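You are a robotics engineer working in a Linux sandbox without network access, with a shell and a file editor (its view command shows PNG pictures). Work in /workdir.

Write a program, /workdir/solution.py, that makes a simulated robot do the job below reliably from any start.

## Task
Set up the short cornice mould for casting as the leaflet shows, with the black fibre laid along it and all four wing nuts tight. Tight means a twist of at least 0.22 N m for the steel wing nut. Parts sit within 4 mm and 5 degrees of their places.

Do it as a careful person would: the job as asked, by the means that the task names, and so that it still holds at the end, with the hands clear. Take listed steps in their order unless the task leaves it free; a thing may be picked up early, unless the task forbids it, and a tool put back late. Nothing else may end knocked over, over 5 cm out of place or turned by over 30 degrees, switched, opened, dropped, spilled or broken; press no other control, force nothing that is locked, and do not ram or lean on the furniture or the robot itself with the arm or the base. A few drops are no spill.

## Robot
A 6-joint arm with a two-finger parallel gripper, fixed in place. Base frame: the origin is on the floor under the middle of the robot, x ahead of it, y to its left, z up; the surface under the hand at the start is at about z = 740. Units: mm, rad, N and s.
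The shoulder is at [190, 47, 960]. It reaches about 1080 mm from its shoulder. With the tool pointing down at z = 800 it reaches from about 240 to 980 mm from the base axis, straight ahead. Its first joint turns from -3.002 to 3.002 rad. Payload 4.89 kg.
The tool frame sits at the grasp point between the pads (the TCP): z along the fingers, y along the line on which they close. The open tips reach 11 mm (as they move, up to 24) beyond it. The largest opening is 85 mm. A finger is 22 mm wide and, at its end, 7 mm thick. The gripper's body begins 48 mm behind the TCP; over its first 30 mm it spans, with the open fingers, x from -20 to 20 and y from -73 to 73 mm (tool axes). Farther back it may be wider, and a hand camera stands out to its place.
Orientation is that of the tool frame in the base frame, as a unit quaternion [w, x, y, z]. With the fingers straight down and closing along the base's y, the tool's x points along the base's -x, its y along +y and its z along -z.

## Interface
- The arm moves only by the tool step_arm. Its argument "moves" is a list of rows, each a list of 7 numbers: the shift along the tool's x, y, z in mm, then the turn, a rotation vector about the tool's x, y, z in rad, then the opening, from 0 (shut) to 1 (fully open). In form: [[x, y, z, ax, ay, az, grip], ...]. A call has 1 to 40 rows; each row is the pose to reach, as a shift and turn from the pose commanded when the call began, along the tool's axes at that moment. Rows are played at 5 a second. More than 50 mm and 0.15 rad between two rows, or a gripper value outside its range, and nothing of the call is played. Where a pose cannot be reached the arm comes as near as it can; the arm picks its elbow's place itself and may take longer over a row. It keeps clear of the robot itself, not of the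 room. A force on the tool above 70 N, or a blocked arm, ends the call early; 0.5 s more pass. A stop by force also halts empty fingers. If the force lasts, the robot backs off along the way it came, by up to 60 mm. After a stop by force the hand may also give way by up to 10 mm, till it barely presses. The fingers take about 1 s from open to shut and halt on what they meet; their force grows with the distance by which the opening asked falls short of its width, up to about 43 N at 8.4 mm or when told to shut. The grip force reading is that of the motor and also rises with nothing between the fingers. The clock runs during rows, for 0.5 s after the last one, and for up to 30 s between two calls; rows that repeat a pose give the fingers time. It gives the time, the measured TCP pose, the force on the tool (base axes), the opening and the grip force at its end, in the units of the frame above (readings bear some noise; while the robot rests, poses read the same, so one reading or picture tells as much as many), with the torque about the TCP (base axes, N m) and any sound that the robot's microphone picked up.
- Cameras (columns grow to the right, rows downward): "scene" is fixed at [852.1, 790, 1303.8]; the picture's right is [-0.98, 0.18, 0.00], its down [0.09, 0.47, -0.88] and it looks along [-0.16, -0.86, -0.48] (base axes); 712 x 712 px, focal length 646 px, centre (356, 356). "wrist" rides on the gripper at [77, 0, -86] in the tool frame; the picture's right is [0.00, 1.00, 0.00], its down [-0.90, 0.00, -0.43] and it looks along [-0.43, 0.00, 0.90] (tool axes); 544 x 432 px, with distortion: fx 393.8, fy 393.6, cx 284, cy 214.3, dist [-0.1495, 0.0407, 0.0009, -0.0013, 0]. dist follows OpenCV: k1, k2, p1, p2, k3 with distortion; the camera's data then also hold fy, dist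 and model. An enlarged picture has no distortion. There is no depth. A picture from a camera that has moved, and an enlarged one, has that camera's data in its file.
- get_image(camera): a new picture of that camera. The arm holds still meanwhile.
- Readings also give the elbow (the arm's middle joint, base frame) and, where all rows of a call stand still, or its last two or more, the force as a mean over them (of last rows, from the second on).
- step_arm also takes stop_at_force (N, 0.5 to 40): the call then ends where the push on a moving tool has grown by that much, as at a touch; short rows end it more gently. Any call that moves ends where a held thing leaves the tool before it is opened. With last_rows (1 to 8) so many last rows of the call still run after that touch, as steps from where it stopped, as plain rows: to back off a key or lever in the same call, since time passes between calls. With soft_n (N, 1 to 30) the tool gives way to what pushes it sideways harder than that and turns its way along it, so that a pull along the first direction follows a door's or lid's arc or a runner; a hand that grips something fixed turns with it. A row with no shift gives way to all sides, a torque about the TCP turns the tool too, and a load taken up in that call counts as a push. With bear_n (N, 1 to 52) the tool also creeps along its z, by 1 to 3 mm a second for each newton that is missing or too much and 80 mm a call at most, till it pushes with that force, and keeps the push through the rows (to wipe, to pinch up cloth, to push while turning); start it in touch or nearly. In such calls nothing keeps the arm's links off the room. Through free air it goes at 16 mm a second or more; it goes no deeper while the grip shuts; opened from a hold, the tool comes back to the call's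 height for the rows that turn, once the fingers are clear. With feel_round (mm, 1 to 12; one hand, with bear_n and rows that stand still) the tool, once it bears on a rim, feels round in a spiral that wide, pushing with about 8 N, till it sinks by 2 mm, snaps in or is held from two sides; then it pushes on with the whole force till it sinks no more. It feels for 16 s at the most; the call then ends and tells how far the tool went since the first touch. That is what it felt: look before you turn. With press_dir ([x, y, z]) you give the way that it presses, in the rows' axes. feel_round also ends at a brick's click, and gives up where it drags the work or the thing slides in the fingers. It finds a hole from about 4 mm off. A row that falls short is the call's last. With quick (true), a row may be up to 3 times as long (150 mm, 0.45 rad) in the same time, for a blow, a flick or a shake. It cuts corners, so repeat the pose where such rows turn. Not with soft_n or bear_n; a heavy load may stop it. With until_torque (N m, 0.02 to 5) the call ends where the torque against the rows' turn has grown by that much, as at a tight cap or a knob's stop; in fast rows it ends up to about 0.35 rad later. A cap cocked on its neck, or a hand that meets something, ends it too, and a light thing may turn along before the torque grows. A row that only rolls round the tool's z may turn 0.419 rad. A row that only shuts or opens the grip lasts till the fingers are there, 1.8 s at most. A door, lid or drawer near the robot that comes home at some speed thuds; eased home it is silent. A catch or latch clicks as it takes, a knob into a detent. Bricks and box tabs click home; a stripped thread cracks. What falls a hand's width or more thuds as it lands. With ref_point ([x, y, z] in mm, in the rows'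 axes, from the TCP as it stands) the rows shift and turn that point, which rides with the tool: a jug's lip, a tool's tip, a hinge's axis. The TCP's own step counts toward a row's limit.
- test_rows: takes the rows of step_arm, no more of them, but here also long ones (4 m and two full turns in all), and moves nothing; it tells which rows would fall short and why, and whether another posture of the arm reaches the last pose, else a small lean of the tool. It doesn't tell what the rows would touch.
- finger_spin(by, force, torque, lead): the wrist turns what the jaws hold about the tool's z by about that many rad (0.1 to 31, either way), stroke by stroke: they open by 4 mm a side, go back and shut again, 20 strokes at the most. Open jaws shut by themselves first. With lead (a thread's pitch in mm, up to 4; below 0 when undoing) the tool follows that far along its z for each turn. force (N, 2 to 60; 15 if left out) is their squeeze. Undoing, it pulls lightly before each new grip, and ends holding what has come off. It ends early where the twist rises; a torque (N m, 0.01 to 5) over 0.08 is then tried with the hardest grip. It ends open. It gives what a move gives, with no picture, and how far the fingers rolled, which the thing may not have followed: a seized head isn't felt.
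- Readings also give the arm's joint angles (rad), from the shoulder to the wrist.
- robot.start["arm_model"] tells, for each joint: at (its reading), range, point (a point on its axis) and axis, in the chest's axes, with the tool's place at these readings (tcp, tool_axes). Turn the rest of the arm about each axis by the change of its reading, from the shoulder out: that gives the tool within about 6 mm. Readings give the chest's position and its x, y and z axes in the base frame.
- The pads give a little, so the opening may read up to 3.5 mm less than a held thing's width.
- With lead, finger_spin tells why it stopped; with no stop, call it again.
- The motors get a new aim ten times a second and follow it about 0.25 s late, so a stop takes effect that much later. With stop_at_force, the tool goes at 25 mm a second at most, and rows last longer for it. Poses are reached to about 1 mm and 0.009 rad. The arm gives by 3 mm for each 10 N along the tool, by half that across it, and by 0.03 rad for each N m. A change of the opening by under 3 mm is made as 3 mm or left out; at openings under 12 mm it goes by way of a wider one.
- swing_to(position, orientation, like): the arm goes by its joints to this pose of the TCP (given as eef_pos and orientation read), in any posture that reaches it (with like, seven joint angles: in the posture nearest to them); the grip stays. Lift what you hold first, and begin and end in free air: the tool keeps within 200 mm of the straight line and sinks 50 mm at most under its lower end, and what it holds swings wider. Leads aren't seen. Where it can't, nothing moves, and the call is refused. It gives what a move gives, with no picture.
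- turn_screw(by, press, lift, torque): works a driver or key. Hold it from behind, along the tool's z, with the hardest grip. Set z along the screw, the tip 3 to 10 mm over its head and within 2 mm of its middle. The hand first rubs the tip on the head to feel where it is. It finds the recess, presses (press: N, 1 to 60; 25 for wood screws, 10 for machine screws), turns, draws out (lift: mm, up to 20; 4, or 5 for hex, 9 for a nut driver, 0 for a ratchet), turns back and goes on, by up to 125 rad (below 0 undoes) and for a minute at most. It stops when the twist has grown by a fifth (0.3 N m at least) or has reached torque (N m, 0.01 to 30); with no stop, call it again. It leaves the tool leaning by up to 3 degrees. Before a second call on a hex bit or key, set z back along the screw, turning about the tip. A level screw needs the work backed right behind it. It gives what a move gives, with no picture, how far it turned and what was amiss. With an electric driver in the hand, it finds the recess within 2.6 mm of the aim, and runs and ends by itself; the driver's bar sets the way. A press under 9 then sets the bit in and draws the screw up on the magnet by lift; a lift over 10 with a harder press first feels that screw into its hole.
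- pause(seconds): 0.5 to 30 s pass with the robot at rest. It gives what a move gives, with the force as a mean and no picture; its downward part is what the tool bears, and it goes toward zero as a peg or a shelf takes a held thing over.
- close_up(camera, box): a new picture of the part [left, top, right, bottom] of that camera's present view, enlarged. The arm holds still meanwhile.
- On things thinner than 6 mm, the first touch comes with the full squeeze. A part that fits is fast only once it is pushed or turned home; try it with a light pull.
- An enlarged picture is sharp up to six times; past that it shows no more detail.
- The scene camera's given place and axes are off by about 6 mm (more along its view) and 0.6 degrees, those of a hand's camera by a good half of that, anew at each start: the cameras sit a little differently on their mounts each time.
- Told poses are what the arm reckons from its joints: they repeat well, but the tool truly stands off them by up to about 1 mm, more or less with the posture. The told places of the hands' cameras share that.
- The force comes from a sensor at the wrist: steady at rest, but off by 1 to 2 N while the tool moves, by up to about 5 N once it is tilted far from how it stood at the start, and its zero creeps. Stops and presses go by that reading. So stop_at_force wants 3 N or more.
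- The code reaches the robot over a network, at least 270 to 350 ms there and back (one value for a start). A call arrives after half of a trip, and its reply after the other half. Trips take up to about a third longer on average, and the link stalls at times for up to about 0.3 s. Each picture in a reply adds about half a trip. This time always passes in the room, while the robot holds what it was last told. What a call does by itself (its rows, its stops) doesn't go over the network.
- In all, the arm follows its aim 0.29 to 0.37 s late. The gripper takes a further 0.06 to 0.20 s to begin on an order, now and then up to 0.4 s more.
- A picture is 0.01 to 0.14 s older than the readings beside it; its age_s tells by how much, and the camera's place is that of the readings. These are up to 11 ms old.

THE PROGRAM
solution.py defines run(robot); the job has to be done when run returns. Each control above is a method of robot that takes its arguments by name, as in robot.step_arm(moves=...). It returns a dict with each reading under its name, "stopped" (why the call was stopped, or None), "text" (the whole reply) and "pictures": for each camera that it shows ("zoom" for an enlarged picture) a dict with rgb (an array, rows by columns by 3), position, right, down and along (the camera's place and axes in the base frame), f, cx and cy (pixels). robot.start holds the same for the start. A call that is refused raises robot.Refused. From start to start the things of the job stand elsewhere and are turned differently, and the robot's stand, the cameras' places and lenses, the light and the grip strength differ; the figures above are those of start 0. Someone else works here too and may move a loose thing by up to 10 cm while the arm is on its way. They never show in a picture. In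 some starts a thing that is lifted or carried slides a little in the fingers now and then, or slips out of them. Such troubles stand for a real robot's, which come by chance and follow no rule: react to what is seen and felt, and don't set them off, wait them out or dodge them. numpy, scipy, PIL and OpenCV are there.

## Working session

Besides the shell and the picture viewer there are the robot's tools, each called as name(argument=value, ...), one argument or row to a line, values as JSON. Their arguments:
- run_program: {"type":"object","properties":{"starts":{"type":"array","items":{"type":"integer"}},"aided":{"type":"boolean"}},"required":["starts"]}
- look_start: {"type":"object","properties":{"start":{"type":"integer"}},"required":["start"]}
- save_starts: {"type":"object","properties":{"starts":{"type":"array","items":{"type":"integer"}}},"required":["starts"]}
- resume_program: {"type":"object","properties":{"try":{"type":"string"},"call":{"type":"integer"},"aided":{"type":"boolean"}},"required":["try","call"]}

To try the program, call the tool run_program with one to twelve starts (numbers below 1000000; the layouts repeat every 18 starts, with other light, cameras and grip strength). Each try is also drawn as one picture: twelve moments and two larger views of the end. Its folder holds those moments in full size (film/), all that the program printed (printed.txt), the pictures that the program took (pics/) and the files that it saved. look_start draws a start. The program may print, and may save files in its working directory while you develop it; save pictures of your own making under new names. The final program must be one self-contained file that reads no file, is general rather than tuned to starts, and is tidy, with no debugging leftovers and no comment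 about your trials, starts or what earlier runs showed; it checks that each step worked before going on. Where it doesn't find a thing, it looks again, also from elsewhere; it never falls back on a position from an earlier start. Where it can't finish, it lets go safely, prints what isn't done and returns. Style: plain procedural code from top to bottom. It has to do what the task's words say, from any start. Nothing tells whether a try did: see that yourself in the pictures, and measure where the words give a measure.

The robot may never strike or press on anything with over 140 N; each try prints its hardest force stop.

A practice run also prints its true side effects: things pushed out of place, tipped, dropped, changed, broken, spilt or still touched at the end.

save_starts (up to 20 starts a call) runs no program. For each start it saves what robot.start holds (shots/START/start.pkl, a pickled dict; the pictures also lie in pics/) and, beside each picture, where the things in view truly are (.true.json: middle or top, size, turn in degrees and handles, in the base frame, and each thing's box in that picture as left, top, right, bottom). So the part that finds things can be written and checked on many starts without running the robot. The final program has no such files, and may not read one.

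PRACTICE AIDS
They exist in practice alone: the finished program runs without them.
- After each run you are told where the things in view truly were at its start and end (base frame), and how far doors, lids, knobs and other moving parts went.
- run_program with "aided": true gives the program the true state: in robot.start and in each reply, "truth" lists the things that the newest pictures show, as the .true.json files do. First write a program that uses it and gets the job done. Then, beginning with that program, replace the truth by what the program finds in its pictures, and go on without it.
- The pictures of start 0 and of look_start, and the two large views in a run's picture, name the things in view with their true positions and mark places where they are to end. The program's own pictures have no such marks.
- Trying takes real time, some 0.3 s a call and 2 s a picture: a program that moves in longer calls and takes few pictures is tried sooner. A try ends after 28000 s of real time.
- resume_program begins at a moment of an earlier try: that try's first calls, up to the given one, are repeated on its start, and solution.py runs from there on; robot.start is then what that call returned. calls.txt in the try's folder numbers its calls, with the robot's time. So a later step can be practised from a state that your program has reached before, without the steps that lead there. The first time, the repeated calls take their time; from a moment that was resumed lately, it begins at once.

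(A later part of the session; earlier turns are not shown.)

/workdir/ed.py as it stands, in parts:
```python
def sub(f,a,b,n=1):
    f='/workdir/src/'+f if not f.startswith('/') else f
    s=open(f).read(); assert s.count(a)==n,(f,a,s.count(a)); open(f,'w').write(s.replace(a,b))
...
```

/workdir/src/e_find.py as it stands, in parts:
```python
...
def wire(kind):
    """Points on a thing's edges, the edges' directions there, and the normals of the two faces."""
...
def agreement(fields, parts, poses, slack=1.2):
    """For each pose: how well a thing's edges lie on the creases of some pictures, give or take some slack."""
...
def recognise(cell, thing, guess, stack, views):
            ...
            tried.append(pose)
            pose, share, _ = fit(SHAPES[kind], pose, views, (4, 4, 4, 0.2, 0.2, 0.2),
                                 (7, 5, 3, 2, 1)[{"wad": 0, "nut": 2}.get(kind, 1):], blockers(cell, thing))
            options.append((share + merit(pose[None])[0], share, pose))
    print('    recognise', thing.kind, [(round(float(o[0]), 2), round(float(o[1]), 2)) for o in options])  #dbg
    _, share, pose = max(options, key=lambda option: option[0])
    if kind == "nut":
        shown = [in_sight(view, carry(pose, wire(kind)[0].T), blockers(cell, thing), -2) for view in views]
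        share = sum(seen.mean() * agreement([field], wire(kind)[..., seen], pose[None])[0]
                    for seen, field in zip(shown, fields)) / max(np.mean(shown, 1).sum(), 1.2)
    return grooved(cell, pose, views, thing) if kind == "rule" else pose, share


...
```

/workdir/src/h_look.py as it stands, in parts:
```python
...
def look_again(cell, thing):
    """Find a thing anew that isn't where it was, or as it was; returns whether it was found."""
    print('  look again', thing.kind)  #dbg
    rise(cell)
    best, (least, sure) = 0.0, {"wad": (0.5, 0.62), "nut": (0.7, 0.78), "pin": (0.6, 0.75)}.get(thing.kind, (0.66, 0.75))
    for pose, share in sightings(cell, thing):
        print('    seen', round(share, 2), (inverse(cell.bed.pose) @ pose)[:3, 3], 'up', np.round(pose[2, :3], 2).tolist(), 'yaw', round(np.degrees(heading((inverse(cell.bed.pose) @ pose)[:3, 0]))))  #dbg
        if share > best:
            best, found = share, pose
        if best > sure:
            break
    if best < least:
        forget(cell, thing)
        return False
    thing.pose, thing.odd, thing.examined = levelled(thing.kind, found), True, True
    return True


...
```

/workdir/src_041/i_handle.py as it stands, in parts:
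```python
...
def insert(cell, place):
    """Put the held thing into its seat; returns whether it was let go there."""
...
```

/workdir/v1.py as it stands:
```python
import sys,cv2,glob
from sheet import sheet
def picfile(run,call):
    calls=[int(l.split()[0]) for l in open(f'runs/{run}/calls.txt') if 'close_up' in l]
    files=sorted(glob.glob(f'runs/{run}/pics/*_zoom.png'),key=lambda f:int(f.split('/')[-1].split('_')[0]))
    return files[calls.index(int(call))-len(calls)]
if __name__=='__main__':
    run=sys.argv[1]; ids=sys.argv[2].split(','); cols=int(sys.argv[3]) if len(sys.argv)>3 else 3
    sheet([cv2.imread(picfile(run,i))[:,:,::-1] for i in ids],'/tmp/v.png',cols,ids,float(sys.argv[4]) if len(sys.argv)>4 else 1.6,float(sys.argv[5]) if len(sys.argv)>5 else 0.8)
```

```bash
cd /workdir; cat src/k_run.py; cat src/g_plan.py
```

```text
# ---------------------------------------------------------------- the job

def hemmed_in(cell, places):
    """The loose things that lie where an earlier part is to go, or could no longer be taken when their turn comes."""
    later, stuck = SimpleNamespace(**vars(cell)), []
    kinds = list(dict.fromkeys(place.kind for place in places))
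    for step, kind in enumerate(kinds):
        built = [SimpleNamespace(kind=place.kind, pose=cell.bed.pose @ place.pose) for place in places if place.kind in kinds[:step]]
        for thing in [thing for thing in cell.things if thing.kind == kind]:
            later.things = built + [other for other in cell.things if other.kind not in kinds[:step + 1]]
            if any(gap(bulk(thing), bulk(part)) < 2 for part in built) or plan_pick(later, thing) is None:
                stuck.append(thing)
    return stuck


def prepare(cell, places):
    if not find_bed(cell):
        return False
    survey(cell)
    for _ in range(4):
        if not any([fetch(cell, thing) for thing in hemmed_in(cell, places)]):
            break
    return True


def take_off(cell, place):
    """Take a part off the mould again; returns whether that worked."""
    thing = place.thing
    place.done = thing.placed = False
    for _ in range(3):
        if on_mould(cell, thing):
            fetch(cell, thing)
    return not on_mould(cell, thing)


def on_mould(cell, thing):
    known = any(other is thing for other in cell.things)
    return known and (abs(carry(inverse(cell.bed.pose), middle(thing))[:2]) < (200, 100)).all()


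def dig_out(cell, places):
    """Get at a part that has fallen into the mould, by taking off what covers it; returns whether that worked."""
    covers = [place for place in places[::-1] if place.done and place.kind in ("pin", "bridge", "lath")]
    for thing in [thing for thing in cell.things if thing.odd and not thing.placed and on_mould(cell, thing)]:
        for count in range(1, len(covers) + 1):
            if plan_pick(without(cell, [place.thing for place in covers[:count]]), thing, fetching=True):
                return all(take_off(cell, place) for place in covers[:count]) and fetch(cell, thing)
    return False


def review(cell, places):
    """Check that the parts which merely lie on the mould are still in place; where not, they are to be laid anew."""
    cell.shaken = False
    for number, place in enumerate(places):
        if place.done and place.kind in ("wad", "lath") and not inspect(cell, place, place.thing, 1.4):
            place.done = place.thing.placed = False
            place.thing.odd = True
            for later in places[:number:-1]:
                if later.done and later.kind != place.kind:
                    take_off(cell, later)


def build(cell, places):
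    """Fill the places in their order. Where one can't be filled, that is tried anew before giving up."""
    failures = 0
    for _ in range(len(places) + 16):
        place = next((place for place in places if not place.done), None)
        if place is None or failures > 2:
            return
        checkpoint(cell, places, place)  #dbg
        place.done = fasten(cell, place) if place.kind == "nut" else fill(cell, place)
        if not place.done and not dig_out(cell, places):
            print('FAILED', place.name)  #dbg
            failures += 1
        if cell.shaken or all(place.done for place in places):
            review(cell, places)


def run(robot):
    cell, places = connect(robot), mould()
    if prepare(cell, places):
        build(cell, places)
    if cell.held:
        park(cell)
    go(cell, above(cell, cell.aim, 120))
    missing = [place.name for place in places if not place.done]
    print("Not done: " + ", ".join(missing) if missing else "The mould is set up.")

# ---------------------------------------------------------------- planning grasps
# A grasp is the tool's pose in the frame of the thing that it holds.

# How far a thing is guided by its seat, and how much of that it may slide down by itself.
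ENTRY = {"rule": STUD_TOP, "stop": RULE_TOP, "wad": 0, "lath": 12, "bridge": 12, "pin": 32, "nut": 0}
SLIDE = {"rule": 14, "stop": 16, "wad": 4, "lath": 4, "bridge": 4, "pin": 8, "nut": 0}
PITCHES = (0, -10, 10, -20, 20, -30, 30, -40, 40, -45, 45, -50, 50)
LEANS = (0, -8, 8, -17, 17, -28, 28, -38, 38)
FETCH = 10
# A bar's width, its lower and upper face, the heights and spots at which it is pinched, and the cost of a spot.
BARS = {"rule": (30, 0, 42, (19, 25), (0, -15, 15, -30, 30), 0.1),
        "stop": (12, 0, 48, (29, 35), (0, -12, 12, -24, 24), 0.05),
        "lath": (14, 0, 20, (4, 9), range(-160, 161, 20), 0.025),
        "bridge": (18, 16, 30, (13.5, 19), range(-75, 76, 15), 0.05)}


def hold(cost, base, width, pitches=PITCHES, leans=(0,), rough=False):
    """Where a thing can be pinched: base is the frame of the finger tips' lowest point.

    A hold that costs FETCH or more only serves to get the thing to a better spot or pose.
    In a rough one the thing may turn as the fingers shut.
    """
    return SimpleNamespace(cost=cost, base=base, width=width, pitches=pitches, leans=leans, rough=rough)


def bar_holds(thing):
    width, low, high, levels, spots, rate = BARS[thing.kind]
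    holds = [hold(abs(x) * rate + abs(z - levels[0]) / 4, shift(x, 0, z), width, leans=LEANS) for z in levels for x in spots]
    for quarter in range(4) if thing.odd else ():
        across, deep = (high - low, width) if quarter % 2 else (width, high - low)
        top = shift(0, 0, (low + high) / 2) @ spin(EX, quarter * np.pi / 2) @ shift(0, 0, deep / 2)
        holds += [hold(FETCH + abs(x) * rate + 40 / bite, shift(x, 0, 0) @ top @ shift(0, 0, -bite), across,
                       leans=LEANS[:5])
                  for x in spots for bite in min(deep - 1.5, 23) * np.array([1, 0.75, 0.45])
                  if (thing.pose @ top)[2, 2] > -0.3]
    return holds


def stands_up(thing):
    return thing.pose[2, 2] > 0.97


def nut_holds(thing):
    """Across the tips of the wings."""
    if stands_up(thing):
        return [hold(0, shift(0, 0, 7) @ spin(EZ, np.pi / 2), 41, (0,))]
    if abs(thing.pose[2, 0]) > 0.45:
        return []
    bottom = carry(thing.pose, skin("nut"))[:, 2].min() - 0.8
    level = frame(np.r_[carry(thing.pose, WING_TIPS.mean(0))[:2], bottom]) @ spin(EZ, heading(thing.pose[:3, 0]) + np.pi / 2)
    return [hold(abs(x) / 10 + up / 3, inverse(thing.pose) @ level @ shift(x, 0, tips_gap(thing) + up), 41)
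            for x in (0, -4.5, 4.5, -8.5, 8.5) for up in (0, 2.5, 6, 10)]


def tips_gap(thing):
    """How far the finger tips stay off the table; they must brush it to get hold of a wing that lies on it."""
    if thing.kind != "nut":
        return 1.2
    low = carry(thing.pose, WING_TIPS)[:, 2].min() - carry(thing.pose, skin("nut"))[:, 2].min()
    return float(np.clip(low - 5, -1.0, 1.2))


def rough_holds(thing):
    """From above, for a small thing that lies anyhow. The farther it must turn between the pads, the worse.

    A wad is squeezed out of the pads unless they meet it where it is widest.
    """
    points, holds, soft = carry(thing.pose, skin(thing.kind)), [], thing.kind == "wad"
    along = heading(thing.pose[:3, 2 if thing.kind == "pin" else 0])
    narrowest = min(np.ptp(points @ turn(EZ * (along + yaw)) @ EY) for yaw in (0, np.pi / 2))
    for yaw in np.arange(12) * np.pi / 12:
        slant = abs(np.sin(2 * yaw)) * (np.ptp(points @ turn(EZ * (along + yaw)) @ EY) - narrowest + 6) / 4
        for aside in (0, -6, 6) + (-12, 12) * soft:
            level = frame(points.mean(0)) @ spin(EZ, along + yaw) @ shift(aside, 0, 0)
            local = carry(inverse(level), points)
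            brims = abs(local[[local[:, 1].argmin(), local[:, 1].argmax()], 0])
            cost = FETCH + slant + abs(aside) / 4 + soft * np.maximum(0, brims - 9).sum() / 2
            local = local[abs(local[:, 0]) < 12]
            low, high = local.min(0) - 0.8, local.max(0) + 0.8
            for share in (0.1, 0.35, 0.55):
                base = level @ shift(0, (low[1] + high[1]) / 2, low[2] + share * (high[2] - low[2]))
                holds.append(hold(cost + 6 * share, inverse(thing.pose) @ base, high[1] - low[1], rough=True))
    return holds


def holds(thing):
    if thing.kind in BARS:
        return bar_holds(thing)
    if thing.kind == "pin":
        return rough_holds(thing) + [hold(0.3 * (low - 34), shift(0, 0, low) @ spin(EZ, yaw), 14, PITCHES + (-62, 62))
                                     for low in (34, 38) for yaw in np.arange(24) * np.pi / 24 + heading(thing.pose[2])]
    return rough_holds(thing) + (nut_holds(thing) if thing.kind == "nut" else [hold(0, shift(-9, 0, 2.5), 40)])


def bite(points, width):
    """How deep within the pads' edges a thing's outermost points come, given in the tool's frame."""
    x, y, z = points.T
    depths = np.minimum(11 - abs(x), tip(min(width, 41)) - z)
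    return min(depths[side * y > width / 2 - 4].max(initial=-20) for side in SIDES)


def grasps(thing, fetching):
    """All ways to take a thing from above, the best first. A hand that leans across a bar rolls it into its pads."""
    options = []
    for spot in [spot for spot in holds(thing) if fetching or spot.cost < FETCH]:
        for pitch in np.radians(spot.pitches):
            rise = 7 * np.cos(pitch) + 11 * abs(np.sin(pitch))
            pose = spot.base @ shift(0, 0, rise) @ DOWN @ spin(EY, pitch) @ shift(0, 0, 7 - tip(spot.width))
            cost = spot.cost + 2 * abs(pitch)
            if spot.rough or thing.kind == "nut":
                depth = bite(carry(inverse(pose), skin(thing.kind) if spot.rough else WING_TIPS), spot.width)
                cost += 1.5 * max(0, 6 - depth) if thing.kind == "wad" else 10 / depth if depth > 1.2 else np.inf
            if cost < np.inf and (thing.pose @ pose)[2, 2] < -0.4:
                options += [SimpleNamespace(cost=cost + 1.5 * bool(lean) + 4 * abs(lean), pose=pose @ half, lean=lean,
                                            width=spot.width, rough=spot.rough)
                            for half in (np.eye(4), HALF_TURN) for lean in np.radians(spot.leans)]
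    return sorted(options, key=lambda option: option.cost)


HALF_TURN = spin(EZ, np.pi)


def closing_pose(cell, thing, grasp):
    """Where the tool shuts for a grasp, with the finger tips kept off the table."""
    reach = tip(grasp.width) - 8
    tool = thing.pose @ grasp.pose @ shift(0, 0, reach) @ spin(EX, grasp.lean) @ shift(0, 0, -reach)
    pads = solids(tool, hand_boxes(grasp.width + 14 * bool(grasp.lean))[5:])
    return moved(tool, EZ * max(0, cell.table + tips_gap(thing) - lowest(pads)))


def above(cell, tool, height):
    """The tool raised, and drawn toward the robot where its reach calls for that."""
    inward = unit((cell.pivots[0] - tool[:3, 3]) * (1, 1, 0))
    poses = [moved(tool, height * EZ + pull * inward) for pull in (0, 10, 20, 35, 60, 100)]
    return next((pose for pose in poses if solve(cell, pose, 0.7) is not None), poses[-1])


def approach(cell, thing, tool, opening):
    """The poses by which the tool comes in: above all that stands on the table, then just short of the thing."""
    if thing.kind in BARS and abs(thing.pose[2, 0]) > 0.7:
        return above(cell, tool @ shift(0, 0, -90), 25), tool @ shift(0, 0, -75)
    low = lowest(solids(tool, hand_boxes(opening)[5:]))
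    top = carry(thing.pose, corners(SHAPES[thing.kind]["boxes"]))[..., 2].max() - 12 * (thing.kind == "rule")
    near = tool @ shift(0, 0, -(top + 6 - low) / max(-tool[2, 2], 0.5))
    return above(cell, near, max(25, cell.table + CRUISE - top - 6)), near


def pick_cost(cell, thing, tool, width, others):
    """The cost of coming in to a pose, and the best opening for that; None where it can't be done."""
    joints = solve(cell, tool)
    if joints is None or clearance(cell, tool, width + 5, others, joints) < 0.8:
        return None
    hover, near = approach(cell, thing, tool, width)
    if any(solve(cell, pose, 0.3) is None for pose in (hover, near, moved(tool, 15 * EZ))):
        return None
    if clearance(cell, tool, width, slab(cell.table), joints) < tips_gap(thing) - 0.3:
        return None
    own, best = bulk(thing), (0.8, None)
    for opening in np.minimum(85, width + np.array([20, 16, 12, 9, 7, 5])):
        inner = gap(solids(tool, hand_boxes(opening)), own)
        outer = min(clearance(cell, pose, opening, others, joints) for pose in (tool, blend(tool, near, 0.5), near, hover))
        if min(inner, outer) > best[0]:
            best = min(inner, outer), opening
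        if outer > inner:
            break
    return best[1] and (8 / best[0] + 2 * (1 + tool[2, 2]) + 0.02 * abs(joints[5] - cell.joints[5]), best[1])


def place_cost(cell, kind, grasp, width, goal, others):
    """The cost of letting a thing go at a goal, and how far above it; None where it can't be done."""
    tool = goal @ grasp
    joints = solve(cell, tool)
    if joints is None or solve(cell, moved(tool, EZ * (ENTRY[kind] + 50)), 0.7) is None:
        return None
    for slide in np.arange(0, SLIDE[kind] + 1, 2):
        room = min(clearance(cell, moved(tool, EZ * (slide + d)), width + 7, others, joints) for d in (0, 20))
        if room > 1:
            return 1 / room + 0.05 * slide + 0.01 * abs(joints[5]), slide
    return None


def steep_goals(kind, grasp, goals):
    """The goals at which the hand would still point down well enough."""
    least = 0.05 if kind == "nut" else 0.4
    return [(cost, goal) for cost, goal in goals if goal[2, :3] @ grasp[:3, 2] < -least]


def best_goal(cell, kind, grasp, width, goals, others):
    """Of goals with their costs, the one at which a held thing is best let go: cost, goal, slide."""
    best = None
    for cost, goal in sorted(steep_goals(kind, grasp, goals), key=lambda option: option[0]):
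        if best and cost + 0.3 > best[0] and cost > 0:
            break
        result = place_cost(cell, kind, grasp, width, goal, others)
        if result and (best is None or cost + result[0] < best[0]):
            best = cost + result[0], goal, result[1]
    return best


def plan_pick(cell, thing, goals=None, fetching=False):
    """The best way to take a thing so that it can be let go at one of the goals, if there are any."""
    others, best = surroundings(cell, thing, floor=-3), None
    for grasp in grasps(thing, fetching):
        if best and grasp.cost + 1 > best.cost:
            break
        if goals is not None and not steep_goals(thing.kind, grasp.pose, goals):
            continue
        tool = closing_pose(cell, thing, grasp)
        held = grasp.pose if grasp.lean else inverse(thing.pose) @ tool
        raised = apart(held, grasp.pose)[0]
        taking = raised < 7 and pick_cost(cell, thing, tool, grasp.width, others[:-1])
        if not taking:
            continue
        cost = grasp.cost + taking[0] + 0.2 * raised + 3 * sum(
            distance < 6 and angle < 0.15 for distance, angle in (apart(tool, other) for other in thing.tried))
        if goals and (best is None or cost < best.cost):
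            placing = best_goal(cell, thing.kind, held, grasp.width, goals, others)
            cost += placing[0] if placing else np.inf
        if cost < (best.cost if best else np.inf):
            best = SimpleNamespace(cost=cost, thing=thing, grasp=grasp, opening=taking[1])
    return best


def free_spots(cell, thing, ways):
    """The best poses on the table, with their costs, at which a thing rests in one of some ways with room all round.

    The top of a bar is not to face away from the robot, as the hand could not get at it there.
    """
    others = np.concatenate([surroundings(cell, thing)[:-1], solids(cell.bed.pose, box(230, 130, 60)[None])])
    boxes, spots = SHAPES[thing.kind]["boxes"], []
    for way in ways:
        rest = resting(thing.kind, way)[0]
        for spot in chart(cell.bed.pose @ shift(0, -50, -PLATE), (560, 160), 40).points.reshape(-1, 3):
            outward = (spot - cell.pivots[0]) * (1, 1, 0)
            for yaw in np.arange(12) * np.pi / 6 if 480 < np.linalg.norm(outward) < 800 else ():
                pose = frame(spot) @ spin(EZ, yaw) @ rest
                if thing.kind in BARS and pose[:3, 2] @ unit(outward) > 0.3:
                    continue
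                room = gap(solids(pose, boxes), others, 80)
                x, y, z = abs(carry(inverse(cell.bed.pose) @ pose, corners(boxes)) + PLATE * EZ).max((0, 1))
                if room > 25 and x < 590 and y < 235:
                    brink = max(0, z + 40 - min(650 - x, 270 - y))
                    spots.append(((80 - room) / 10 + brink / 25 + np.linalg.norm(spot - thing.pose[:3, 3]) / 300, pose))
    spots = sorted(spots, key=lambda option: option[0])[:60 * len(ways)]
    return [(0.1 + cost - spots[0][0], pose) for cost, pose in spots]


def parking(cell, thing):
    """Lists of free spots for a thing, the most useful first.

    A bar that has fallen over is stood on its end, to be taken by its other faces; a pin on its head is toppled.
    """
    now = frame(axes=thing.pose[:3, :3])
    if thing.kind in BARS:
        choices = [[np.eye(4)], [spin(EY, side * np.pi / 2) for side in SIDES], [spin(EX, k * np.pi / 2) for k in (1, 2, 3)]]
    elif thing.kind == "pin" and now[2, 2] < -0.5:
        choices = [[spin(axis, side) @ now for axis in (EX, EY) for side in SIDES]]
    else:
        choices = [[np.eye(4)]] if thing.kind == "wad" or now[2, 2] > 0.9 else []
    return (free_spots(cell, thing, ways) for ways in choices + [[now]])


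def variants(kind, pose):
    """The poses in which a thing fills the same place, each with no cost."""
    return [(0, pose @ spin(EZ, 2 * np.pi * k / SYMMETRY[kind])) for k in range(SYMMETRY[kind])]


def stands(cell):
    """Poses, with their costs, from which a wing nut that is let go comes to stand on a side rule.

    With the wings across the rule, the fingers can reach down on both sides of it.
    """
    spots = [(0, yaw, abs(yaw)) for yaw in (0, -0.4, 0.4)] + [
        (x, side * np.pi / 2, 1.5) for side in SIDES for x in (0, 141 * side)]
    return [(cost + abs(lean - 0.35) + 2 * (side > 0),
             cell.bed.pose @ shift(x, side * STUD_Y, RULE_TOP + 7.5 * np.sin(lean)) @ spin(EZ, yaw + flip)
             @ spin(EX, lean * (1 if flip else -1)))
            for side in SIDES for x, yaw, cost in spots for flip in (0, np.pi) for lean in np.radians([5, 17, 28])]


# ---------------------------------------------------------------- the mould

CORE_TOP = 31.5


def mould():
    """The places in the leaflet's order. Each names the places that it rests on, and where along it."""
    def place(name, kind, pose, *rests):
        return SimpleNamespace(name=name, kind=kind, pose=pose, rests=rests, thing=None, done=False)

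    across = spin(EZ, np.pi / 2)
    hands, depths = {-1: "left", 1: "right"}, {-1: "near", 1: "far"}
    rules = {b: place(f"{depths[b]} side rule", "rule", shift(0, b * STUD_Y, 0) @ spin(EZ, np.pi * (b > 0)))
             for b in (1, -1)}
    nuts = [place(f"{depths[b]} {hands[a]} wing nut", "nut", shift(a * STUD_X, b * STUD_Y, RULE_TOP))
            for b in (1, -1) for a in SIDES]
    stops = {a: place(f"{hands[a]} end stop", "stop", shift(a * GROOVE_X, 0, 0) @ across,
                      *[(rules[b], b * 63) for b in SIDES]) for a in SIDES}
    wads = [place(f"{name} fibre wad", "wad", shift(x, 0, CORE_TOP))
            for name, x in (("left", -100), ("middle", 0), ("right", 100))]
    laths = [place(f"{depths[b]} lath", "lath", shift(0, b * NOTCH_Y, NOTCH_Z),
                   *[(stops[a], a * GROOVE_X) for a in SIDES]) for b in (1, -1)]
    bridges = {a: place(f"{hands[a]} bridge", "bridge", shift(a * PEG_X, 0, RULE_TOP) @ across,
                        *[(rules[b], b * STUD_Y) for b in SIDES]) for a in SIDES}
    pins = [place(f"{depths[b]} {hands[a]} pin", "pin", shift(a * PEG_X, b * PIN_Y, RULE_TOP + BRIDGE_TOP - 32),
                  (bridges[a], 0)) for a in SIDES for b in (1, -1)]
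    return [*rules.values(), *nuts, *stops.values(), *wads, *laths, *bridges.values(), *pins]


def seat(cell, place):
    """Where a place really is: it goes with the things that it rests on."""
    drawn = cell.bed.pose @ place.pose
    if not place.rests:
        return drawn
    ends = carry(drawn, [x * EX for _, x in place.rests])
    real = np.array([carry(under.thing.pose @ inverse(cell.bed.pose @ under.pose), end)
                     for (under, _), end in zip(place.rests, ends)])
    yaw = wrap(heading(real[-1] - real[0]) - heading(ends[-1] - ends[0]))
    return frame(drawn[:3, 3] + (real - ends).mean(0) * (1, 1, 0), turn(EZ * yaw) @ drawn[:3, :3])
```

```bash
cd /workdir; cat t13.py; python3 t39.py "[('041_start145',[189,191,193],(346,54.2,-18)),('041_start145',[195,197,199],(327,24.7,44.5))]" 145; time python3 t35.py | cut -c1-100 | sort -k5,5 | awk '{print $1,$2,$5,$9,$14,$15,$16,$17}' | paste - - 
```

```text
from dev import *
from v1 import picfile
g=load('k'); globals().update({k:v for k,v in g.items() if not k.startswith('__')})
np.set_printoptions(suppress=True, precision=2, linewidth=250)
def state(run,tag):
    return pickle.load(open(sorted(glob.glob(f'runs/{run}/state_*{tag}*.pkl'))[-1],'rb'))
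def getview(run,call,cell):
    f=picfile(run,call); j=json.load(open(f.replace('.png','.json'))); j['rgb']=cv2.imread(f)[:,:,::-1]
    v=as_view(j,camera_frame(j)@cell.correction); v['tool']=camera_frame(j)@inverse(cell.mount); return v
if __name__=='__main__':
    ims=[]
    for run,calls,tag in (('028_start2',(155,),'left_fibre'),('026_start2',(556,558,580,582),'left_fibre')):
        cell,places,n=state(run,tag)
        for c in calls:
            v=getview(run,c,cell)
            for sx in (-1,1):
              for sy in (-1,1):
                gr=chart(cell.bed.pose@shift(sx*158,sy*68,42),(14,14),0.1); u,d=project(v,gr.points)
                if not in_picture(v,u).all(): continue
                im=np.clip(sample(v['rgb'],u)*1.7,0,255).astype(np.uint8)
                for y in (60,65,67,):
                    r=int(140+(sy*y-sy*68)*10); im[r,::6]=(0,255,255)
                for x in (151,165):
                    r=int(140+(sx*x-sx*158)*10); im[::6,r]=(0,255,255)
                ims.append(im)
    sheet(ims,'/tmp/v.png',4)
041_start145 0.86 [np.float64(0.89), np.float64(0.85), np.float64(0.22)] 0.69 [0.39]
041_start145 0.5 [np.float64(0.5), np.float64(0.61), np.float64(0.46)] 0.44 [0.]
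114       	start86 465 0.35 0.46 [-240. 131. 1.] 
start86 471 0.38 0.51 [-228. 16. 2.] 	start69 590 0.39 0.23 [-572. -15. 2.] 
start69 566 0.43 0.59 [-326. 138. 2.] 	start86 433 0.45 0.44 [ 314. -277. -2.]
start95 555 0.45 0.32 [ 398. -281. -8.]	start69 465 0.48 0.46 [-483. -49. 42.] 
start69 510 0.49 0.41 [-481. -63. 23.] 	start103 258 0.51 0.49 [-261. 132. -1.] 
start95 573 0.51 0.56 [-104. -51. 9.] 	start86 477 0.52 0.48 [-310. -67. 4.] 
start103 728 0.53 0.52 [-262. 132. 0.] 	start69 516 0.53 0.55 [-481. -62. 44.] 
start71 549 0.53 0.53 [-110. -86. 69.] 	start103 264 0.54 0.52 [ 495. -197. 8.]
start69 540 0.57 0.57 [-212. 41. 109.] 	start103 252 0.58 0.54 [520. -87. 6.] 
start103 246 0.60 0.53 [-353. 52. 7.] 	start69 659 0.61 0.66 [-175. -139. 107.] 
start103 716 0.63 0.57 [-362. 46. 5.] 	start69 495 0.66 0.60 [-205. 34. 108.] 
start86 459 0.67 0.53 [-285. 47. -1.] 	start69 620 0.68 0.62 [-205. 35. 107.] 
start103 722 0.69 0.59 [521. -87. 0.] 	start69 665 0.70 0.59 [-239. -30. 4.] 
start69 626 0.74 0.63 [-321. 141. 3.] 	start86 388 0.84 0.82 [-138. -74. 41.] 
start91 308 0.85 0.85 [ 351. -172. 2.]	start95 549 0.87 0.87 [475. 34. -7.] 
start75 383 0.89 0.89 [-121. -223. -6.] 	start81 264 0.89 0.89 [486. -29. -8.] 
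start95 632 0.89 0.89 [ 513. -129. -7.]	start99 445 0.89 0.89 [ 362. -148. -7.]
start103 182 0.90 0.90 [-58. 35. 27.] 	start71 593 0.90 0.90 [ 142. -196. -19.]
start85 174 0.90 0.90 [ 360. -164. -10.]	start71 514 0.91 0.91 [ 126. -198. -11.]
start95 599 0.91 0.91 [475. 34. -7.] 	start103 652 0.92 0.92 [-58. 35. 28.] 
start71 482 0.92 0.92 [376. 215. -11.] 	start86 329 0.92 0.92 [ 492. -177. -7.]
start73 367 0.93 0.93 [420. -89. -6.] 	start91 332 0.93 0.93 [413. -99. -6.] 
start73 236 0.94 0.94 [ 579. -222. -6.]	
real	2m26.238s
user	4m27.795s
sys	0m6.860s
```

```bash
cd /workdir; cat > /tmp/e.py <<'EOF'
import sys; sys.path.insert(0,'/workdir')
from ed import *
sub('e_find.py','''        share = sum(seen.mean() * agreement([field], wire(kind)[..., seen], pose[None])[0]
                    for seen, field in zip(shown, fields)) / max(np.mean(shown, 1).sum(), 1.2)
''','''        edges = sum(seen.mean() * agreement([field], wire(kind)[..., seen], pose[None])[0] for seen, field in zip(shown, fields))
        share = (share + edges / max(np.mean(shown, 1).sum(), 1.2)) / 2
''',1)
EOF
python3 /tmp/e.py; ./mk.sh z x_dev.py; python3 t39.py "[('041_start145',[189,191,193],(346,54.2,-18)),('041_start145',[195,197,199],(327,24.7,44.5))]" 145; time python3 t35.py | cut -c1-100 | sort -k5,5 | awk '{print $1,$2,$5,$9}' | paste - - - -
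```

```text
041_start145 0.9 [np.float64(0.89), np.float64(0.85), np.float64(0.22)] 0.69 [0.39]
041_start145 0.47 [np.float64(0.5), np.float64(0.61), np.float64(0.46)] 0.44 [0.]
114   	start86 465 0.44 0.46	start69 590 0.48 0.23	start86 471 0.49 0.51
start86 433 0.50 0.44	start86 477 0.50 0.48	start71 549 0.51 0.53	start103 264 0.52 0.52
start69 465 0.52 0.46	start103 728 0.55 0.52	start103 252 0.56 0.54	start103 258 0.56 0.49
start69 516 0.56 0.55	start95 555 0.56 0.32	start103 246 0.57 0.53	start103 716 0.60 0.57
start69 540 0.60 0.57	start69 566 0.61 0.59	start86 459 0.61 0.53	start95 573 0.61 0.56
start69 495 0.63 0.60	start69 510 0.63 0.41	start103 722 0.64 0.59	start69 620 0.64 0.62
start69 659 0.66 0.66	start69 665 0.68 0.59	start69 626 0.69 0.63	start86 388 0.76 0.82
start95 549 0.80 0.87	start91 308 0.84 0.85	start95 632 0.85 0.89	start81 264 0.86 0.89
start86 329 0.86 0.92	start99 445 0.86 0.89	start103 182 0.87 0.90	start85 174 0.87 0.90
start95 599 0.88 0.91	start71 593 0.90 0.90	start75 383 0.90 0.89	start71 514 0.91 0.91
start71 482 0.92 0.92	start103 652 0.93 0.92	start73 236 0.93 0.94	start73 367 0.93 0.93
start91 332 0.93 0.93			
real	2m26.876s
user	4m28.276s
sys	0m6.086s
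```

```bash
cd /workdir; cat src/i_handle.py
```

```text
# ---------------------------------------------------------------- picking and placing

WAD_GRIP = 27.0


def pick(cell, plan):
    """Take a thing as planned and lift it; returns whether it is in the hand."""
    thing, grasp = plan.thing, plan.grasp
    print('  pick', thing.kind, 'cost', round(plan.cost, 1), 'at', (inverse(cell.bed.pose) @ thing.pose)[:3, 3], 'open', plan.opening, 'lean', round(grasp.lean, 2), 'G', grasp.pose[:3, 3], grasp.pose[:3, 2])  #dbg
    planned, views = thing.pose, []
    if thing.kind == "pin" and visit(cell, middle(thing), 200, lean=-0.25):
        views = [look(cell, outer_points(thing), 12)] * 2
    hover, _ = approach(cell, thing, closing_pose(cell, thing, grasp), plan.opening)
    if not travel(cell, hover, plan.opening):
        return retire(cell, thing)
    wide = look(cell)
    lost = strays(cell, wide, thing)
    if not lost and not refit(cell, thing, views + [wide if thing.kind in ("rule", "lath") else look(cell, outer_points(thing))]):
        lost = [thing]
    for other in lost:
        look_again(cell, other)
    if lost or apart(planned, thing.pose)[1] > 0.3:
        return False
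    tool = closing_pose(cell, thing, grasp)
    thing.tried.append(tool)
    hover, near = approach(cell, thing, tool, plan.opening)
    if not go(cell, near, step=20):
        return retire(cell, thing)
    trim(cell, near, (0, 0, 40))
    arrived = go(cell, moved(cell.aim, tool[:3, 3] - near[:3, 3]), stop_at_force=5)
    print('    down', arrived, (inverse(tool) @ cell.tool)[:3, 3], cell.force)  #dbg
    if not arrived and apart(cell.tool, tool)[0] > 2.5:
        go(cell, near)
        return retire(cell, thing)
    jaws(cell, WAD_GRIP if thing.kind == "wad" else 0)
    print('    shut', cell.width, cell.squeeze, cell.force)  #dbg
    least = cell.opening + 2 if grasp.rough or thing.kind == "wad" else grasp.width - 6
    if not least < cell.width < grasp.width + (12 if grasp.rough else 4):
        jaws(cell, plan.opening)
        go(cell, near)
        return retire(cell, thing)
    held = grasp.pose if grasp.lean else inverse(thing.pose) @ cell.tool
    cell.held, cell.gripped = thing, cell.width
    cell.grasp = held if grasp.rough else squared(held, grasp.pose)
    learn_depth(cell)
    if not go(cell, moved(cell.aim, 15 * EZ), step=5, stop_at_force=20) and gripping(cell):
        print('    STUCK', cell.force)  #dbg
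        let_go(cell, thing.pose)
        return retire(cell, thing)
    rise(cell)
    return holding(cell)


def squared(held, planned):
    """The grasp once the pads have centred the thing and turned it flat against them."""
    change = inverse(planned) @ held
    return planned @ frame(change[:3, 3] * (1, 0, 1), turn(turn_of(change) * EY))


def retire(cell, thing):
    """After a failed approach: find the thing anew."""
    print('    retire', cell.stopped)  #dbg
    look_again(cell, thing)
    return False


def gripping(cell):
    return cell.width > max(cell.gripped - 6, cell.opening + 1.5)


def holding(cell, view=None):
    """Check the grasp. A thing that has turned in the fingers is put down; one that has slipped out is looked for."""
    thing = cell.held
    thing.pose = cell.tool @ inverse(cell.grasp)
    if gripping(cell):
        measure_grasp(cell, view)
        return True
    jaws(cell, cell.opening)
    print('    LOST', thing.kind, cell.width, (inverse(cell.bed.pose) @ thing.pose)[:3, 3])  #dbg
    if cell.width > cell.opening + 2:
        cell.gripped = cell.width
        rise(cell)
        park(cell)
    else:
        cell.held, cell.shaken = None, True
        thing.pose = moved(thing.pose, EZ * (cell.table - outer_points(thing)[:, 2].min()))
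        look_again(cell, thing)
    return False


def bring(cell, goal, height):
    """Carry the held thing to a height over a goal; returns whether it got there."""
    for _ in range(3):
        arrived = travel(cell, above(cell, goal @ cell.grasp, height))
        if not holding(cell):
            return False
        if arrived:
            return True
        height += 25
    return False


def let_go(cell, pose):
    """Open the fingers a little and draw them off a thing that rests at a pose."""
    thing = cell.held
    jaws(cell, cell.gripped + (13 if thing.kind == "wad" else 9))
    thing.pose, thing.examined, cell.held = pose, False, None
    hover, near = approach(cell, thing, cell.aim, cell.opening)
    play(cell, line(cell.aim, near, 10) + line(near, hover, 20) + [hover])


def set_down(cell, goals):
    """Put the held thing down at the best of some poses; returns whether it got there."""
    thing = cell.held
    choice = best_goal(cell, thing.kind, cell.grasp, cell.gripped, goals, surroundings(cell, floor=-3))
    if choice is None:
        return False
    goal = choice[1]
    if not bring(cell, goal, max(30, cell.table + CRUISE - lowest(solids(goal, SHAPES[thing.kind]["boxes"])))):
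        return False
    go(cell, moved(goal @ cell.grasp, 10 * EZ), step=15)
    if not holding(cell):
        return False
    if thing.kind in BARS:
        trim(cell, moved(goal @ cell.grasp, 6 * EZ))
    lower(cell, goal, 0.3, 3)
    let_go(cell, frame(np.r_[(cell.tool @ inverse(cell.grasp))[:2, 3], goal[2, 3]], goal[:3, :3]))
    return True


def park(cell):
    """Put the held thing on a free spot of the table, or, failing that, down where it is."""
    thing = cell.held
    parked = any(set_down(cell, goals) or not cell.held for goals in parking(cell, thing))
    if not parked:
        go(cell, moved(cell.aim, -250 * EZ), step=5, stop_at_force=4)
        let_go(cell, cell.tool @ inverse(cell.grasp))
    if not thing.examined and (thing.kind in ("nut", "pin") or not parked):
        look_again(cell, thing)


def plan_fetch(cell, thing):
    return next(filter(None, (plan_pick(cell, thing, goals, True) for goals in parking(cell, thing))), None)


def without(cell, things):
    """The cell as it would be with some things gone."""
    return SimpleNamespace(**{**vars(cell), "things": [one for one in cell.things if all(one is not gone for gone in things)]})


def obstacle(cell, thing, cost):
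    """A loose neighbour without which a thing could be taken at less than some cost, if there is one."""
    near = [(gap(bulk(thing), bulk(other), 150), other) for other in cell.things
            if other.kind in ENTRY and other is not thing and not other.placed]
    for distance, other in sorted(near, key=lambda pair: pair[0])[:4]:
        plan = distance < 150 and plan_pick(without(cell, [other]), thing, fetching=True)
        if plan and plan.cost < cost:
            return other
    return None


def fetch(cell, thing, make_room=True):
    """Carry a thing to where it is easier to take, after what is in the way; returns whether there was a way to do that."""
    plan = plan_fetch(cell, thing)
    if make_room and (plan is None or plan.cost > FETCH + 8):
        other = obstacle(cell, thing, plan.cost - 2 if plan else np.inf)
        if other and fetch(cell, other, False):
            plan = plan_fetch(cell, thing)
    print('  fetch', thing.kind, bool(plan))  #dbg
    if plan and pick(cell, plan):
        park(cell)
    return plan is not None


def take(cell, kind, goals):
    """Get a loose thing of a kind into the hand, held so that it can be let go at one of the goals.

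    One that has been moved or dropped comes first, as it may lie in the way.
    """
    for _ in range(16):
        loose = [thing for thing in cell.things if thing.kind == kind and not thing.placed]
        if not loose:
            if not look_again(cell, new_thing(cell, kind, cell.bed.pose @ shift(0, 0, -PLATE))):
                return False
            continue
        for group in ([thing for thing in loose if thing.odd], loose):
            plans = [plan for plan in (plan_pick(cell, thing, goals(thing)) for thing in group) if plan]
            if plans and pick(cell, min(plans, key=lambda plan: plan.cost)):
                return True
            if plans or any(fetch(cell, thing) for thing in group):
                break
        else:
            return False
    return False


def align(cell, place, height):
    """Hold the thing at a height over its seat, as measured in one picture with what it is to rest on."""
    thing = cell.held
    for _ in range(2):
        tool = moved(seat(cell, place), height * EZ) @ cell.grasp
        go(cell, tool, step=15)
        thing.pose = cell.tool @ inverse(cell.grasp)
        view = look(cell, np.vstack([outer_points(thing), carry(seat(cell, place), (0, 0, 20))]), 20)
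        if not holding(cell, view):
            return False
        for under in [under.thing for under, _ in place.rests]:
            pose, share, _ = fit(SHAPES[under.kind], under.pose, [view], (0.4, 0.4, 0.2, 0, 0, 0.002), (1.5, 0.8), blockers(cell, under))
            print('    under', under.kind, round(share, 2), (inverse(under.pose) @ pose)[:3, 3])  #dbg
            if share > 0.6:
                under.pose = pose
        distance, angle = apart(tool, moved(seat(cell, place), height * EZ) @ cell.grasp)
        if distance < 2 and angle < 0.02:
            break
    trim(cell, moved(seat(cell, place), height * EZ) @ cell.grasp, inverse(cell.grasp)[:3, 3])
    print('    aligned', (inverse(seat(cell, place)) @ cell.tool @ inverse(cell.grasp))[:3, 3], 1000 * turn_of(inverse(seat(cell, place)) @ cell.tool @ inverse(cell.grasp)))  #dbg
    return True


def height_over(cell, goal):
    return (cell.tool @ inverse(cell.grasp))[2, 3] - goal[2, 3]


def lower(cell, goal, height, force):
    """Lower the held thing till it is at a height over a goal, or touches; returns how high it then is."""
    go(cell, moved(cell.aim, (height - height_over(cell, goal)) * EZ), step=2.5, stop_at_force=force)
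    print('    lower', height, (inverse(goal) @ cell.tool @ inverse(cell.grasp))[:3, 3], cell.force, cell.moment, bool(cell.stopped))  #dbg
    return height_over(cell, goal)


def insert(cell, place):
    """Put the held thing into its seat; returns whether it was let go there."""
    thing, entry = cell.held, ENTRY[place.kind]
    choice = best_goal(cell, thing.kind, cell.grasp, cell.gripped, variants(thing.kind, seat(cell, place)), surroundings(cell))
    if choice is None:
        return False
    cell.grasp = inverse(seat(cell, place)) @ choice[1] @ cell.grasp
    if not bring(cell, seat(cell, place), entry + 35):
        return False
    for _ in range(3):
        if not align(cell, place, entry + 7):
            return False
        goal, upright = seat(cell, place), cell.aim[:3, :3]
        room = place_cost(cell, thing.kind, cell.grasp, cell.gripped, goal, surroundings(cell))
        if room is None:
            break
        height = lower(cell, goal, room[1] - 1.5 * (room[1] == 0), 3.5)
        if not gripping(cell):
            return holding(cell)
        if entry and height > max(entry - 5, room[1] + 2):
            play(cell, [cell.aim] * 3, bear_n=6, feel_round=3, press_dir=(-cell.aim[2, :3]).tolist())
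            print('    felt', (inverse(goal) @ cell.tool @ inverse(cell.grasp))[:3, 3], cell.force, cell.text[-300:].split('\n')[-1])  #dbg
            go(cell, frame(cell.tool[:3, 3], upright))
            if not holding(cell):
                return False
            height = max(carry(thing.pose, [x * EX for _, x in place.rests] + [0 * EX])[:, 2]) - goal[2, 3]
        if entry and room[1] + 2 < height < entry - 3:
            height = lower(cell, goal, room[1], 7)
        if not entry or height < max(room[1] + 2.5, entry - 25):
            let_go(cell, goal)
            return True
        go(cell, frame(cell.tool[:3, 3] + (entry + 7 - height) * EZ, upright), step=8)
    rise(cell)
    return False


def seated(cell, place, thing, slack=1.0):
    """Whether a thing is at its place. A wad's height is hard to tell."""
    error = inverse(cell.bed.pose @ place.pose) @ nearest_variant(thing.kind, thing.pose, cell.bed.pose @ place.pose)
    offset = error[:3, 3] * (1, 1, 0.3 if thing.kind == "wad" else 1)
    return np.linalg.norm(offset) < 3.2 * slack and abs(heading(error[:3, 0])) < 0.06 * slack and error[2, 2] > 0.98


def inspect(cell, place, thing, slack=1.0):
    """Measure a thing at its place; returns whether it sits there."""
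    thing.pose = nearest_variant(thing.kind, thing.pose, cell.bed.pose @ place.pose)
    views = [look(cell, outer_points(thing), 15)]
    if visit(cell, middle(thing), 300 if thing.kind in ("rule", "lath") else 190, lean=0.3):
        views.append(look(cell, outer_points(thing), 15))
    give = (3, 3, 1, 0.1, 0.05, 0.1) if thing.kind == "wad" else (3, 1.5, 0.4, 0.01, 0.002, 0.01)
    pose, share, _ = fit(SHAPES[thing.kind], thing.pose, views, give, (5, 3, 2, 1), blockers(cell, thing))
    if share < 0.85 and thing.kind != "wad":
        raised, better, _ = fit(SHAPES[thing.kind], moved(thing.pose, 5 * EZ), views, (3, 2, 6, 0.03, 0.05, 0.01),
                                (9, 5, 3, 2, 1), blockers(cell, thing))
        print('    raised', round(share, 2), round(better, 2), (inverse(cell.bed.pose @ place.pose) @ raised)[:3, 3])  #dbg
        if better > share + 0.08:
            pose, share = raised, better
    error = inverse(cell.bed.pose @ place.pose) @ pose  #dbg
    print('    inspect', place.name, round(share, 2), error[:3, 3], np.degrees(turn_of(error)))  #dbg
    if share > 0.7:
        thing.pose = grooved(cell, pose, views, thing) if thing.kind == "rule" else pose
    elif look_again(cell, thing):
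        thing.pose = nearest_variant(thing.kind, thing.pose, cell.bed.pose @ place.pose)
    else:
        return False
    return seated(cell, place, thing, slack)


def fill(cell, place):
    """Get a thing to its place, trying again where that fails."""
    for _ in range(6):
        if not take(cell, place.kind, lambda thing: variants(place.kind, seat(cell, place))):
            return False
        thing = cell.held
        if not insert(cell, place) and cell.held:
            park(cell)
        elif seated(cell, place, thing, 2) and inspect(cell, place, thing):
            thing.placed, place.thing = True, thing
            return True
        thing.odd = True
    return False
```

```bash
cd /workdir; sed -i 's/"nut": (0.7, 0.78)/"nut": (0.72, 0.79)/' src/h_look.py; ls runs/041_start148/state_* | tail -4; ls runs/041_start135/state_* | tail -4; grep -n "INJECT\|LOST\|seen\|fetch\|FAILED\|==" runs/041_start148/log.txt | tail -16 | cut -c1-160; grep -n "INJECT\|LOST\|seen\|fetch\|FAILED\|==" runs/041_start135/log.txt | tail -16 | cut -c1-160
```

```text
runs/041_start148/state_0730_near_right_wing_nut.pkl
runs/041_start148/state_0873_left_end_stop.pkl
runs/041_start148/state_0897_right_end_stop.pkl
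runs/041_start148/state_0922_right_end_stop.pkl
runs/041_start135/state_1206_far_left_pin.pkl
runs/041_start135/state_1302_near_left_pin.pkl
runs/041_start135/state_1328_far_right_pin.pkl
runs/041_start135/state_1469_near_right_pin.pkl
416:== left_end_stop call 873 t=1957 cpu=235
434:== right_end_stop call 897 t=2007 cpu=236
441:    INJECT stop [ 54.1  31.5 112.2]
442:    LOST stop 0.0 [ 70.1  28.5 111.7]
446:    seen 0.96 [91.9 10.6 39.5] up [-0.0, 0.96, -0.29] yaw -180
447:  fetch stop False
448:  fetch stop False
449:FAILED right end stop
450:== right_end_stop call 922 t=2056 cpu=266
451:  fetch stop False
452:  fetch stop False
453:FAILED right end stop
454:== right_end_stop call 922 t=2056 cpu=289
455:  fetch stop False
456:  fetch stop False
457:FAILED right end stop
769:    seen 0.74 [136.5 104.  -12.7] up [0.77, 0.63, 0.05] yaw -138
773:    seen 0.77 [136.1 104.  -11.8] up [-0.95, -0.32, 0.01] yaw 39
774:  fetch pin True
792:    seen 0.81 [ 321.  -145.2  -16.3] up [0.65, -0.75, 0.13] yaw 172
814:== near_right_pin call 1469 t=3078 cpu=184
815:  fetch pin False
816:  fetch pin False
817:FAILED near right pin
818:== near_right_pin call 1469 t=3078 cpu=187
819:  fetch pin False
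820:  fetch pin False
821:FAILED near right pin
822:== near_right_pin call 1469 t=3078 cpu=190
823:  fetch pin False
824:  fetch pin False
825:FAILED near right pin
```

```bash
cd /workdir; cat src/f_move.py
```

```text
# ---------------------------------------------------------------- keeping clear of things
# A solid is a 5 x 3 array: a box's centre, its half sizes and its three axes.

def solids(pose, boxes):
    axes = np.broadcast_to(pose[:3, :3].T, (len(boxes), 3, 3))
    return np.concatenate([carry(pose, boxes.mean(1))[:, None], np.diff(boxes, axis=1) / 2, axes], 1)


def bulk(thing):
    return solids(thing.pose, SHAPES[thing.kind]["boxes"])


def extents(bodies):
    return np.einsum("nk,nkj->nj", bodies[:, 1], abs(bodies[:, 2:]))


def gap(ones, others, most=30.0):
    """The least room between two sets of solids; below zero where they overlap."""
    if not len(ones) or not len(others):
        return most
    rough = abs(ones[:, None, 0] - others[None, :, 0]) - extents(ones)[:, None] - extents(others)[None]
    first, second = np.nonzero(rough.max(2) < most)
    if not len(first):
        return most
    a, b = ones[first], others[second]
    crossed = np.cross(a[:, 2:, None], b[:, None, 2:]).reshape(-1, 9, 3)
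    axes = np.concatenate([a[:, 2:], b[:, 2:], crossed / (np.linalg.norm(crossed, axis=2, keepdims=True) + 1e-9)], 1)
    room = abs(axes @ (a[:, 0] - b[:, 0])[..., None])
    for body in (a, b):
        room = room - abs(axes @ body[:, 2:].transpose(0, 2, 1)) @ body[:, 1, :, None]
    room = np.where(abs(axes).sum(2) > 0.5, room[..., 0], -1e3)
    return min(most, room.max(1).min())


def surroundings(cell, *but, floor=0):
    """The solids of all known things, but for those named and the one in the hand."""
    bodies = [solids(pose, boxes) for pose, boxes, _ in blockers(cell, cell.held, *but)]
    return np.concatenate(bodies + [slab(cell.table + floor)])


def slab(top):
    return solids(shift(0, 0, top), box(2000, 2000, (-200, 0))[None])


def wrist_solids(cell, tool, joints):
    """The arm's last links, with a berth round them."""
    _, forearm, aside, elbow, hand = cell.links
    link = frame(tool[:3, 3] - hand * tool[:3, 2], turn(EZ * joints[0]) @ turn(EY * (joints[1] + joints[2] - joints[3])))
    return np.concatenate([solids(tool, box(46, 46, (-150, -305))[None]),
                           solids(link, np.array([box((-165, 0), 50, 50), box((-160, -45), (-185, 60), 55)])),
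                           solids(link @ shift(-elbow, -aside, 0) @ spin(EY, joints[3]), box(45, 50, (-forearm, 0))[None])])


def clearance(cell, tool, opening, others, joints=None):
    bodies = solids(tool, hand_boxes(opening))
    if joints is not None:
        bodies = np.concatenate([bodies, wrist_solids(cell, tool, joints)])
    return gap(bodies, others)


def joint_path(cell, start, goal):
    """Tool poses, a row apart, along a straight line in the joints. A loaded hand goes at half speed."""
    count, step = 1, 22 if cell.held else 45
    while True:
        angles = np.linspace(start, goal, count + 1)
        poses = [forward(cell, joints)[0] for joints in angles]
        stride = max(max(d / step, a / 0.138) for d, a in map(apart, poses, poses[1:]))
        if stride <= 1:
            return list(zip(poses[1:], angles[1:]))
        count = max(count + 1, int(count * stride))


def carried(cell, tool, opening, joints=None):
    """The solids of the hand, of its load and, where joint angles are given, of the wrist."""
    bodies = [solids(tool, hand_boxes(opening))]
    if cell.held:
        bodies.append(solids(tool @ inverse(cell.grasp), SHAPES[cell.held.kind]["boxes"]))
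    if joints is not None:
        bodies.append(wrist_solids(cell, tool, joints))
    return np.concatenate(bodies)


def lowest(bodies):
    return (bodies[:, 0, 2] - extents(bodies)[:, 2]).min()


def way_out(cell, tool, joints, back, height):
    """Joint angles by which the tool leaves a pose: back along its fingers, then straight up to a height."""
    stops, backed = [joints], tool @ shift(0, 0, -back)
    lift = max(0, height - backed[2, 3])
    count = int(lift / 110) + 1
    for k in range(not back, count + 1):
        angles = solve(cell, moved(backed, EZ * lift * k / count), 0)
        if angles is None:
            angles = stops[-1] - np.array([0, 0.35, -0.3, -0.05, 0, 0]) * lift / count / 200
        stops.append(np.r_[angles[:5], joints[5] + wrap(angles[5] - joints[5])])
    return stops


def route(cell, goal, opening):
    """A path to a tool pose that clears all that is known, and whatever else may stand on the table; or None."""
    others = surroundings(cell)
    first, last = solve(cell, cell.aim, 0), solve(cell, goal, 0)
    first = cell.joints.copy() if first is None else first
    first[5] = cell.joints[5] + wrap(first[5] - cell.joints[5])

    def room(tool, joints):
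        bodies = carried(cell, tool, max(opening, cell.width), joints)
        return np.array([gap(bodies, others), lowest(bodies) - cell.table - CRUISE + 30])

    needed = np.minimum(22, np.minimum(room(cell.aim, first), room(goal, last)) - 1)
    low, best = min(cell.aim[2, 3], goal[2, 3]), (-np.inf, None)
    for back in (0, 120):
        for rise, draw_in in ((0, 0), (40, 0), (90, 0), (150, 0), (150, 1), (240, 0), (300, 1), (420, 0), (420, 1)):
            out, home = way_out(cell, cell.aim, first, back, low + rise), way_out(cell, goal, last, back, low + rise)
            stops = out + [(out[-1] + home[-1]) / 2 + (0, -0.35, 0.4, 0.05, 0, 0)] * draw_in + home[::-1]
            path = [step for a, b in zip(stops, stops[1:]) if abs(a - b).max() > 0.01 for step in joint_path(cell, a, b)]
            if not all(off_body(joints) for _, joints in path[2:-1]):
                continue
            least = np.min([needed] + [room(*step) for step in path[:-1]], axis=0)
            if least[0] >= min(needed[0], 10) and (least - needed).min() > best[0]:
                best = (least - needed).min(), [pose for pose, _ in path[:-1]] + [goal]
            if best[0] >= 0:
                return best[1]
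    print('    route short by', best[0], needed)  #dbg
    return best[1]


def reckon(cell):
    """After stops the commanded pose is known only roughly. In free air the tool shows where it is."""
    distance, angle = apart(cell.aim, cell.tool)
    if distance > 2.5 or angle > 0.015: print('    drift', round(distance, 1), round(1000 * angle))  #dbg
    cell.aim = blend(cell.aim, cell.tool, 1 - 1 / max(distance, angle / 0.007, 1.33))


def travel(cell, goal, opening=None):
    """Go to a pose through free air; returns whether the tool got there."""
    reckon(cell)
    path = solve(cell, goal, 0) is not None and route(cell, goal, cell.opening if opening is None else opening)
    if not path:
        return False
    arrived = play(cell, path + [goal] * 2, opening)
    reckon(cell)
    return arrived and apart(cell.tool, goal)[0] < 15


CRUISE = 75.0
SIGHT = np.array([-0.3, 0.0, 0.954])


def vantage(cell, target, distance, roll=None, lean=None):
    """A free tool pose from which the hand camera sees a point, steeply unless a lean is asked."""
    target, eye = np.asarray(target, float), cell.mount[:3, 3]
    outward = unit((target - cell.pivots[0]) * (1, 1, 0))
    others, options = surroundings(cell), []
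    for tilt in (0, 0.25, 0.5, 0.75):
        for nod in (0, 0.3) if lean is None else (lean,):
            for yaw in np.arange(24) * np.pi / 12:
                axes = turn(np.cross(outward, EZ) * tilt) @ turn(EZ * yaw) @ DOWN[:3, :3] @ turn(EY * nod)
                for far in distance * np.array([1, 1.3, 1.7]):
                    tool = frame(target - axes @ (eye + far * SIGHT), axes)
                    joints = solve(cell, tool)
                    if joints is not None:
                        slant = tilt if lean is not None else np.arccos(-axes[2] @ unit(SIGHT))
                        effort = 0.12 * abs(joints - cell.joints).sum() if roll is None else abs(joints[5] - roll)
                        options.append((2 * slant + effort + 1.5 * far / distance, tool, joints))
    for _, tool, joints in sorted(options, key=lambda option: option[0]):
        if clearance(cell, tool, cell.width, others, joints) >= 30 and not screened(cell, tool, target):
            return tool
    return None


def screened(cell, tool, target):
    """Whether the leaflet stands between the hand camera and a point."""
    eye = (tool @ cell.mount)[:3, 3]
    for thing in cell.things:
        back = inverse(thing.pose)
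        if thing.kind == "leaflet" and hidden(carry(back, eye), carry(back, [target]), SHAPES["leaflet"]["boxes"])[0]:
            return True
    return False
```

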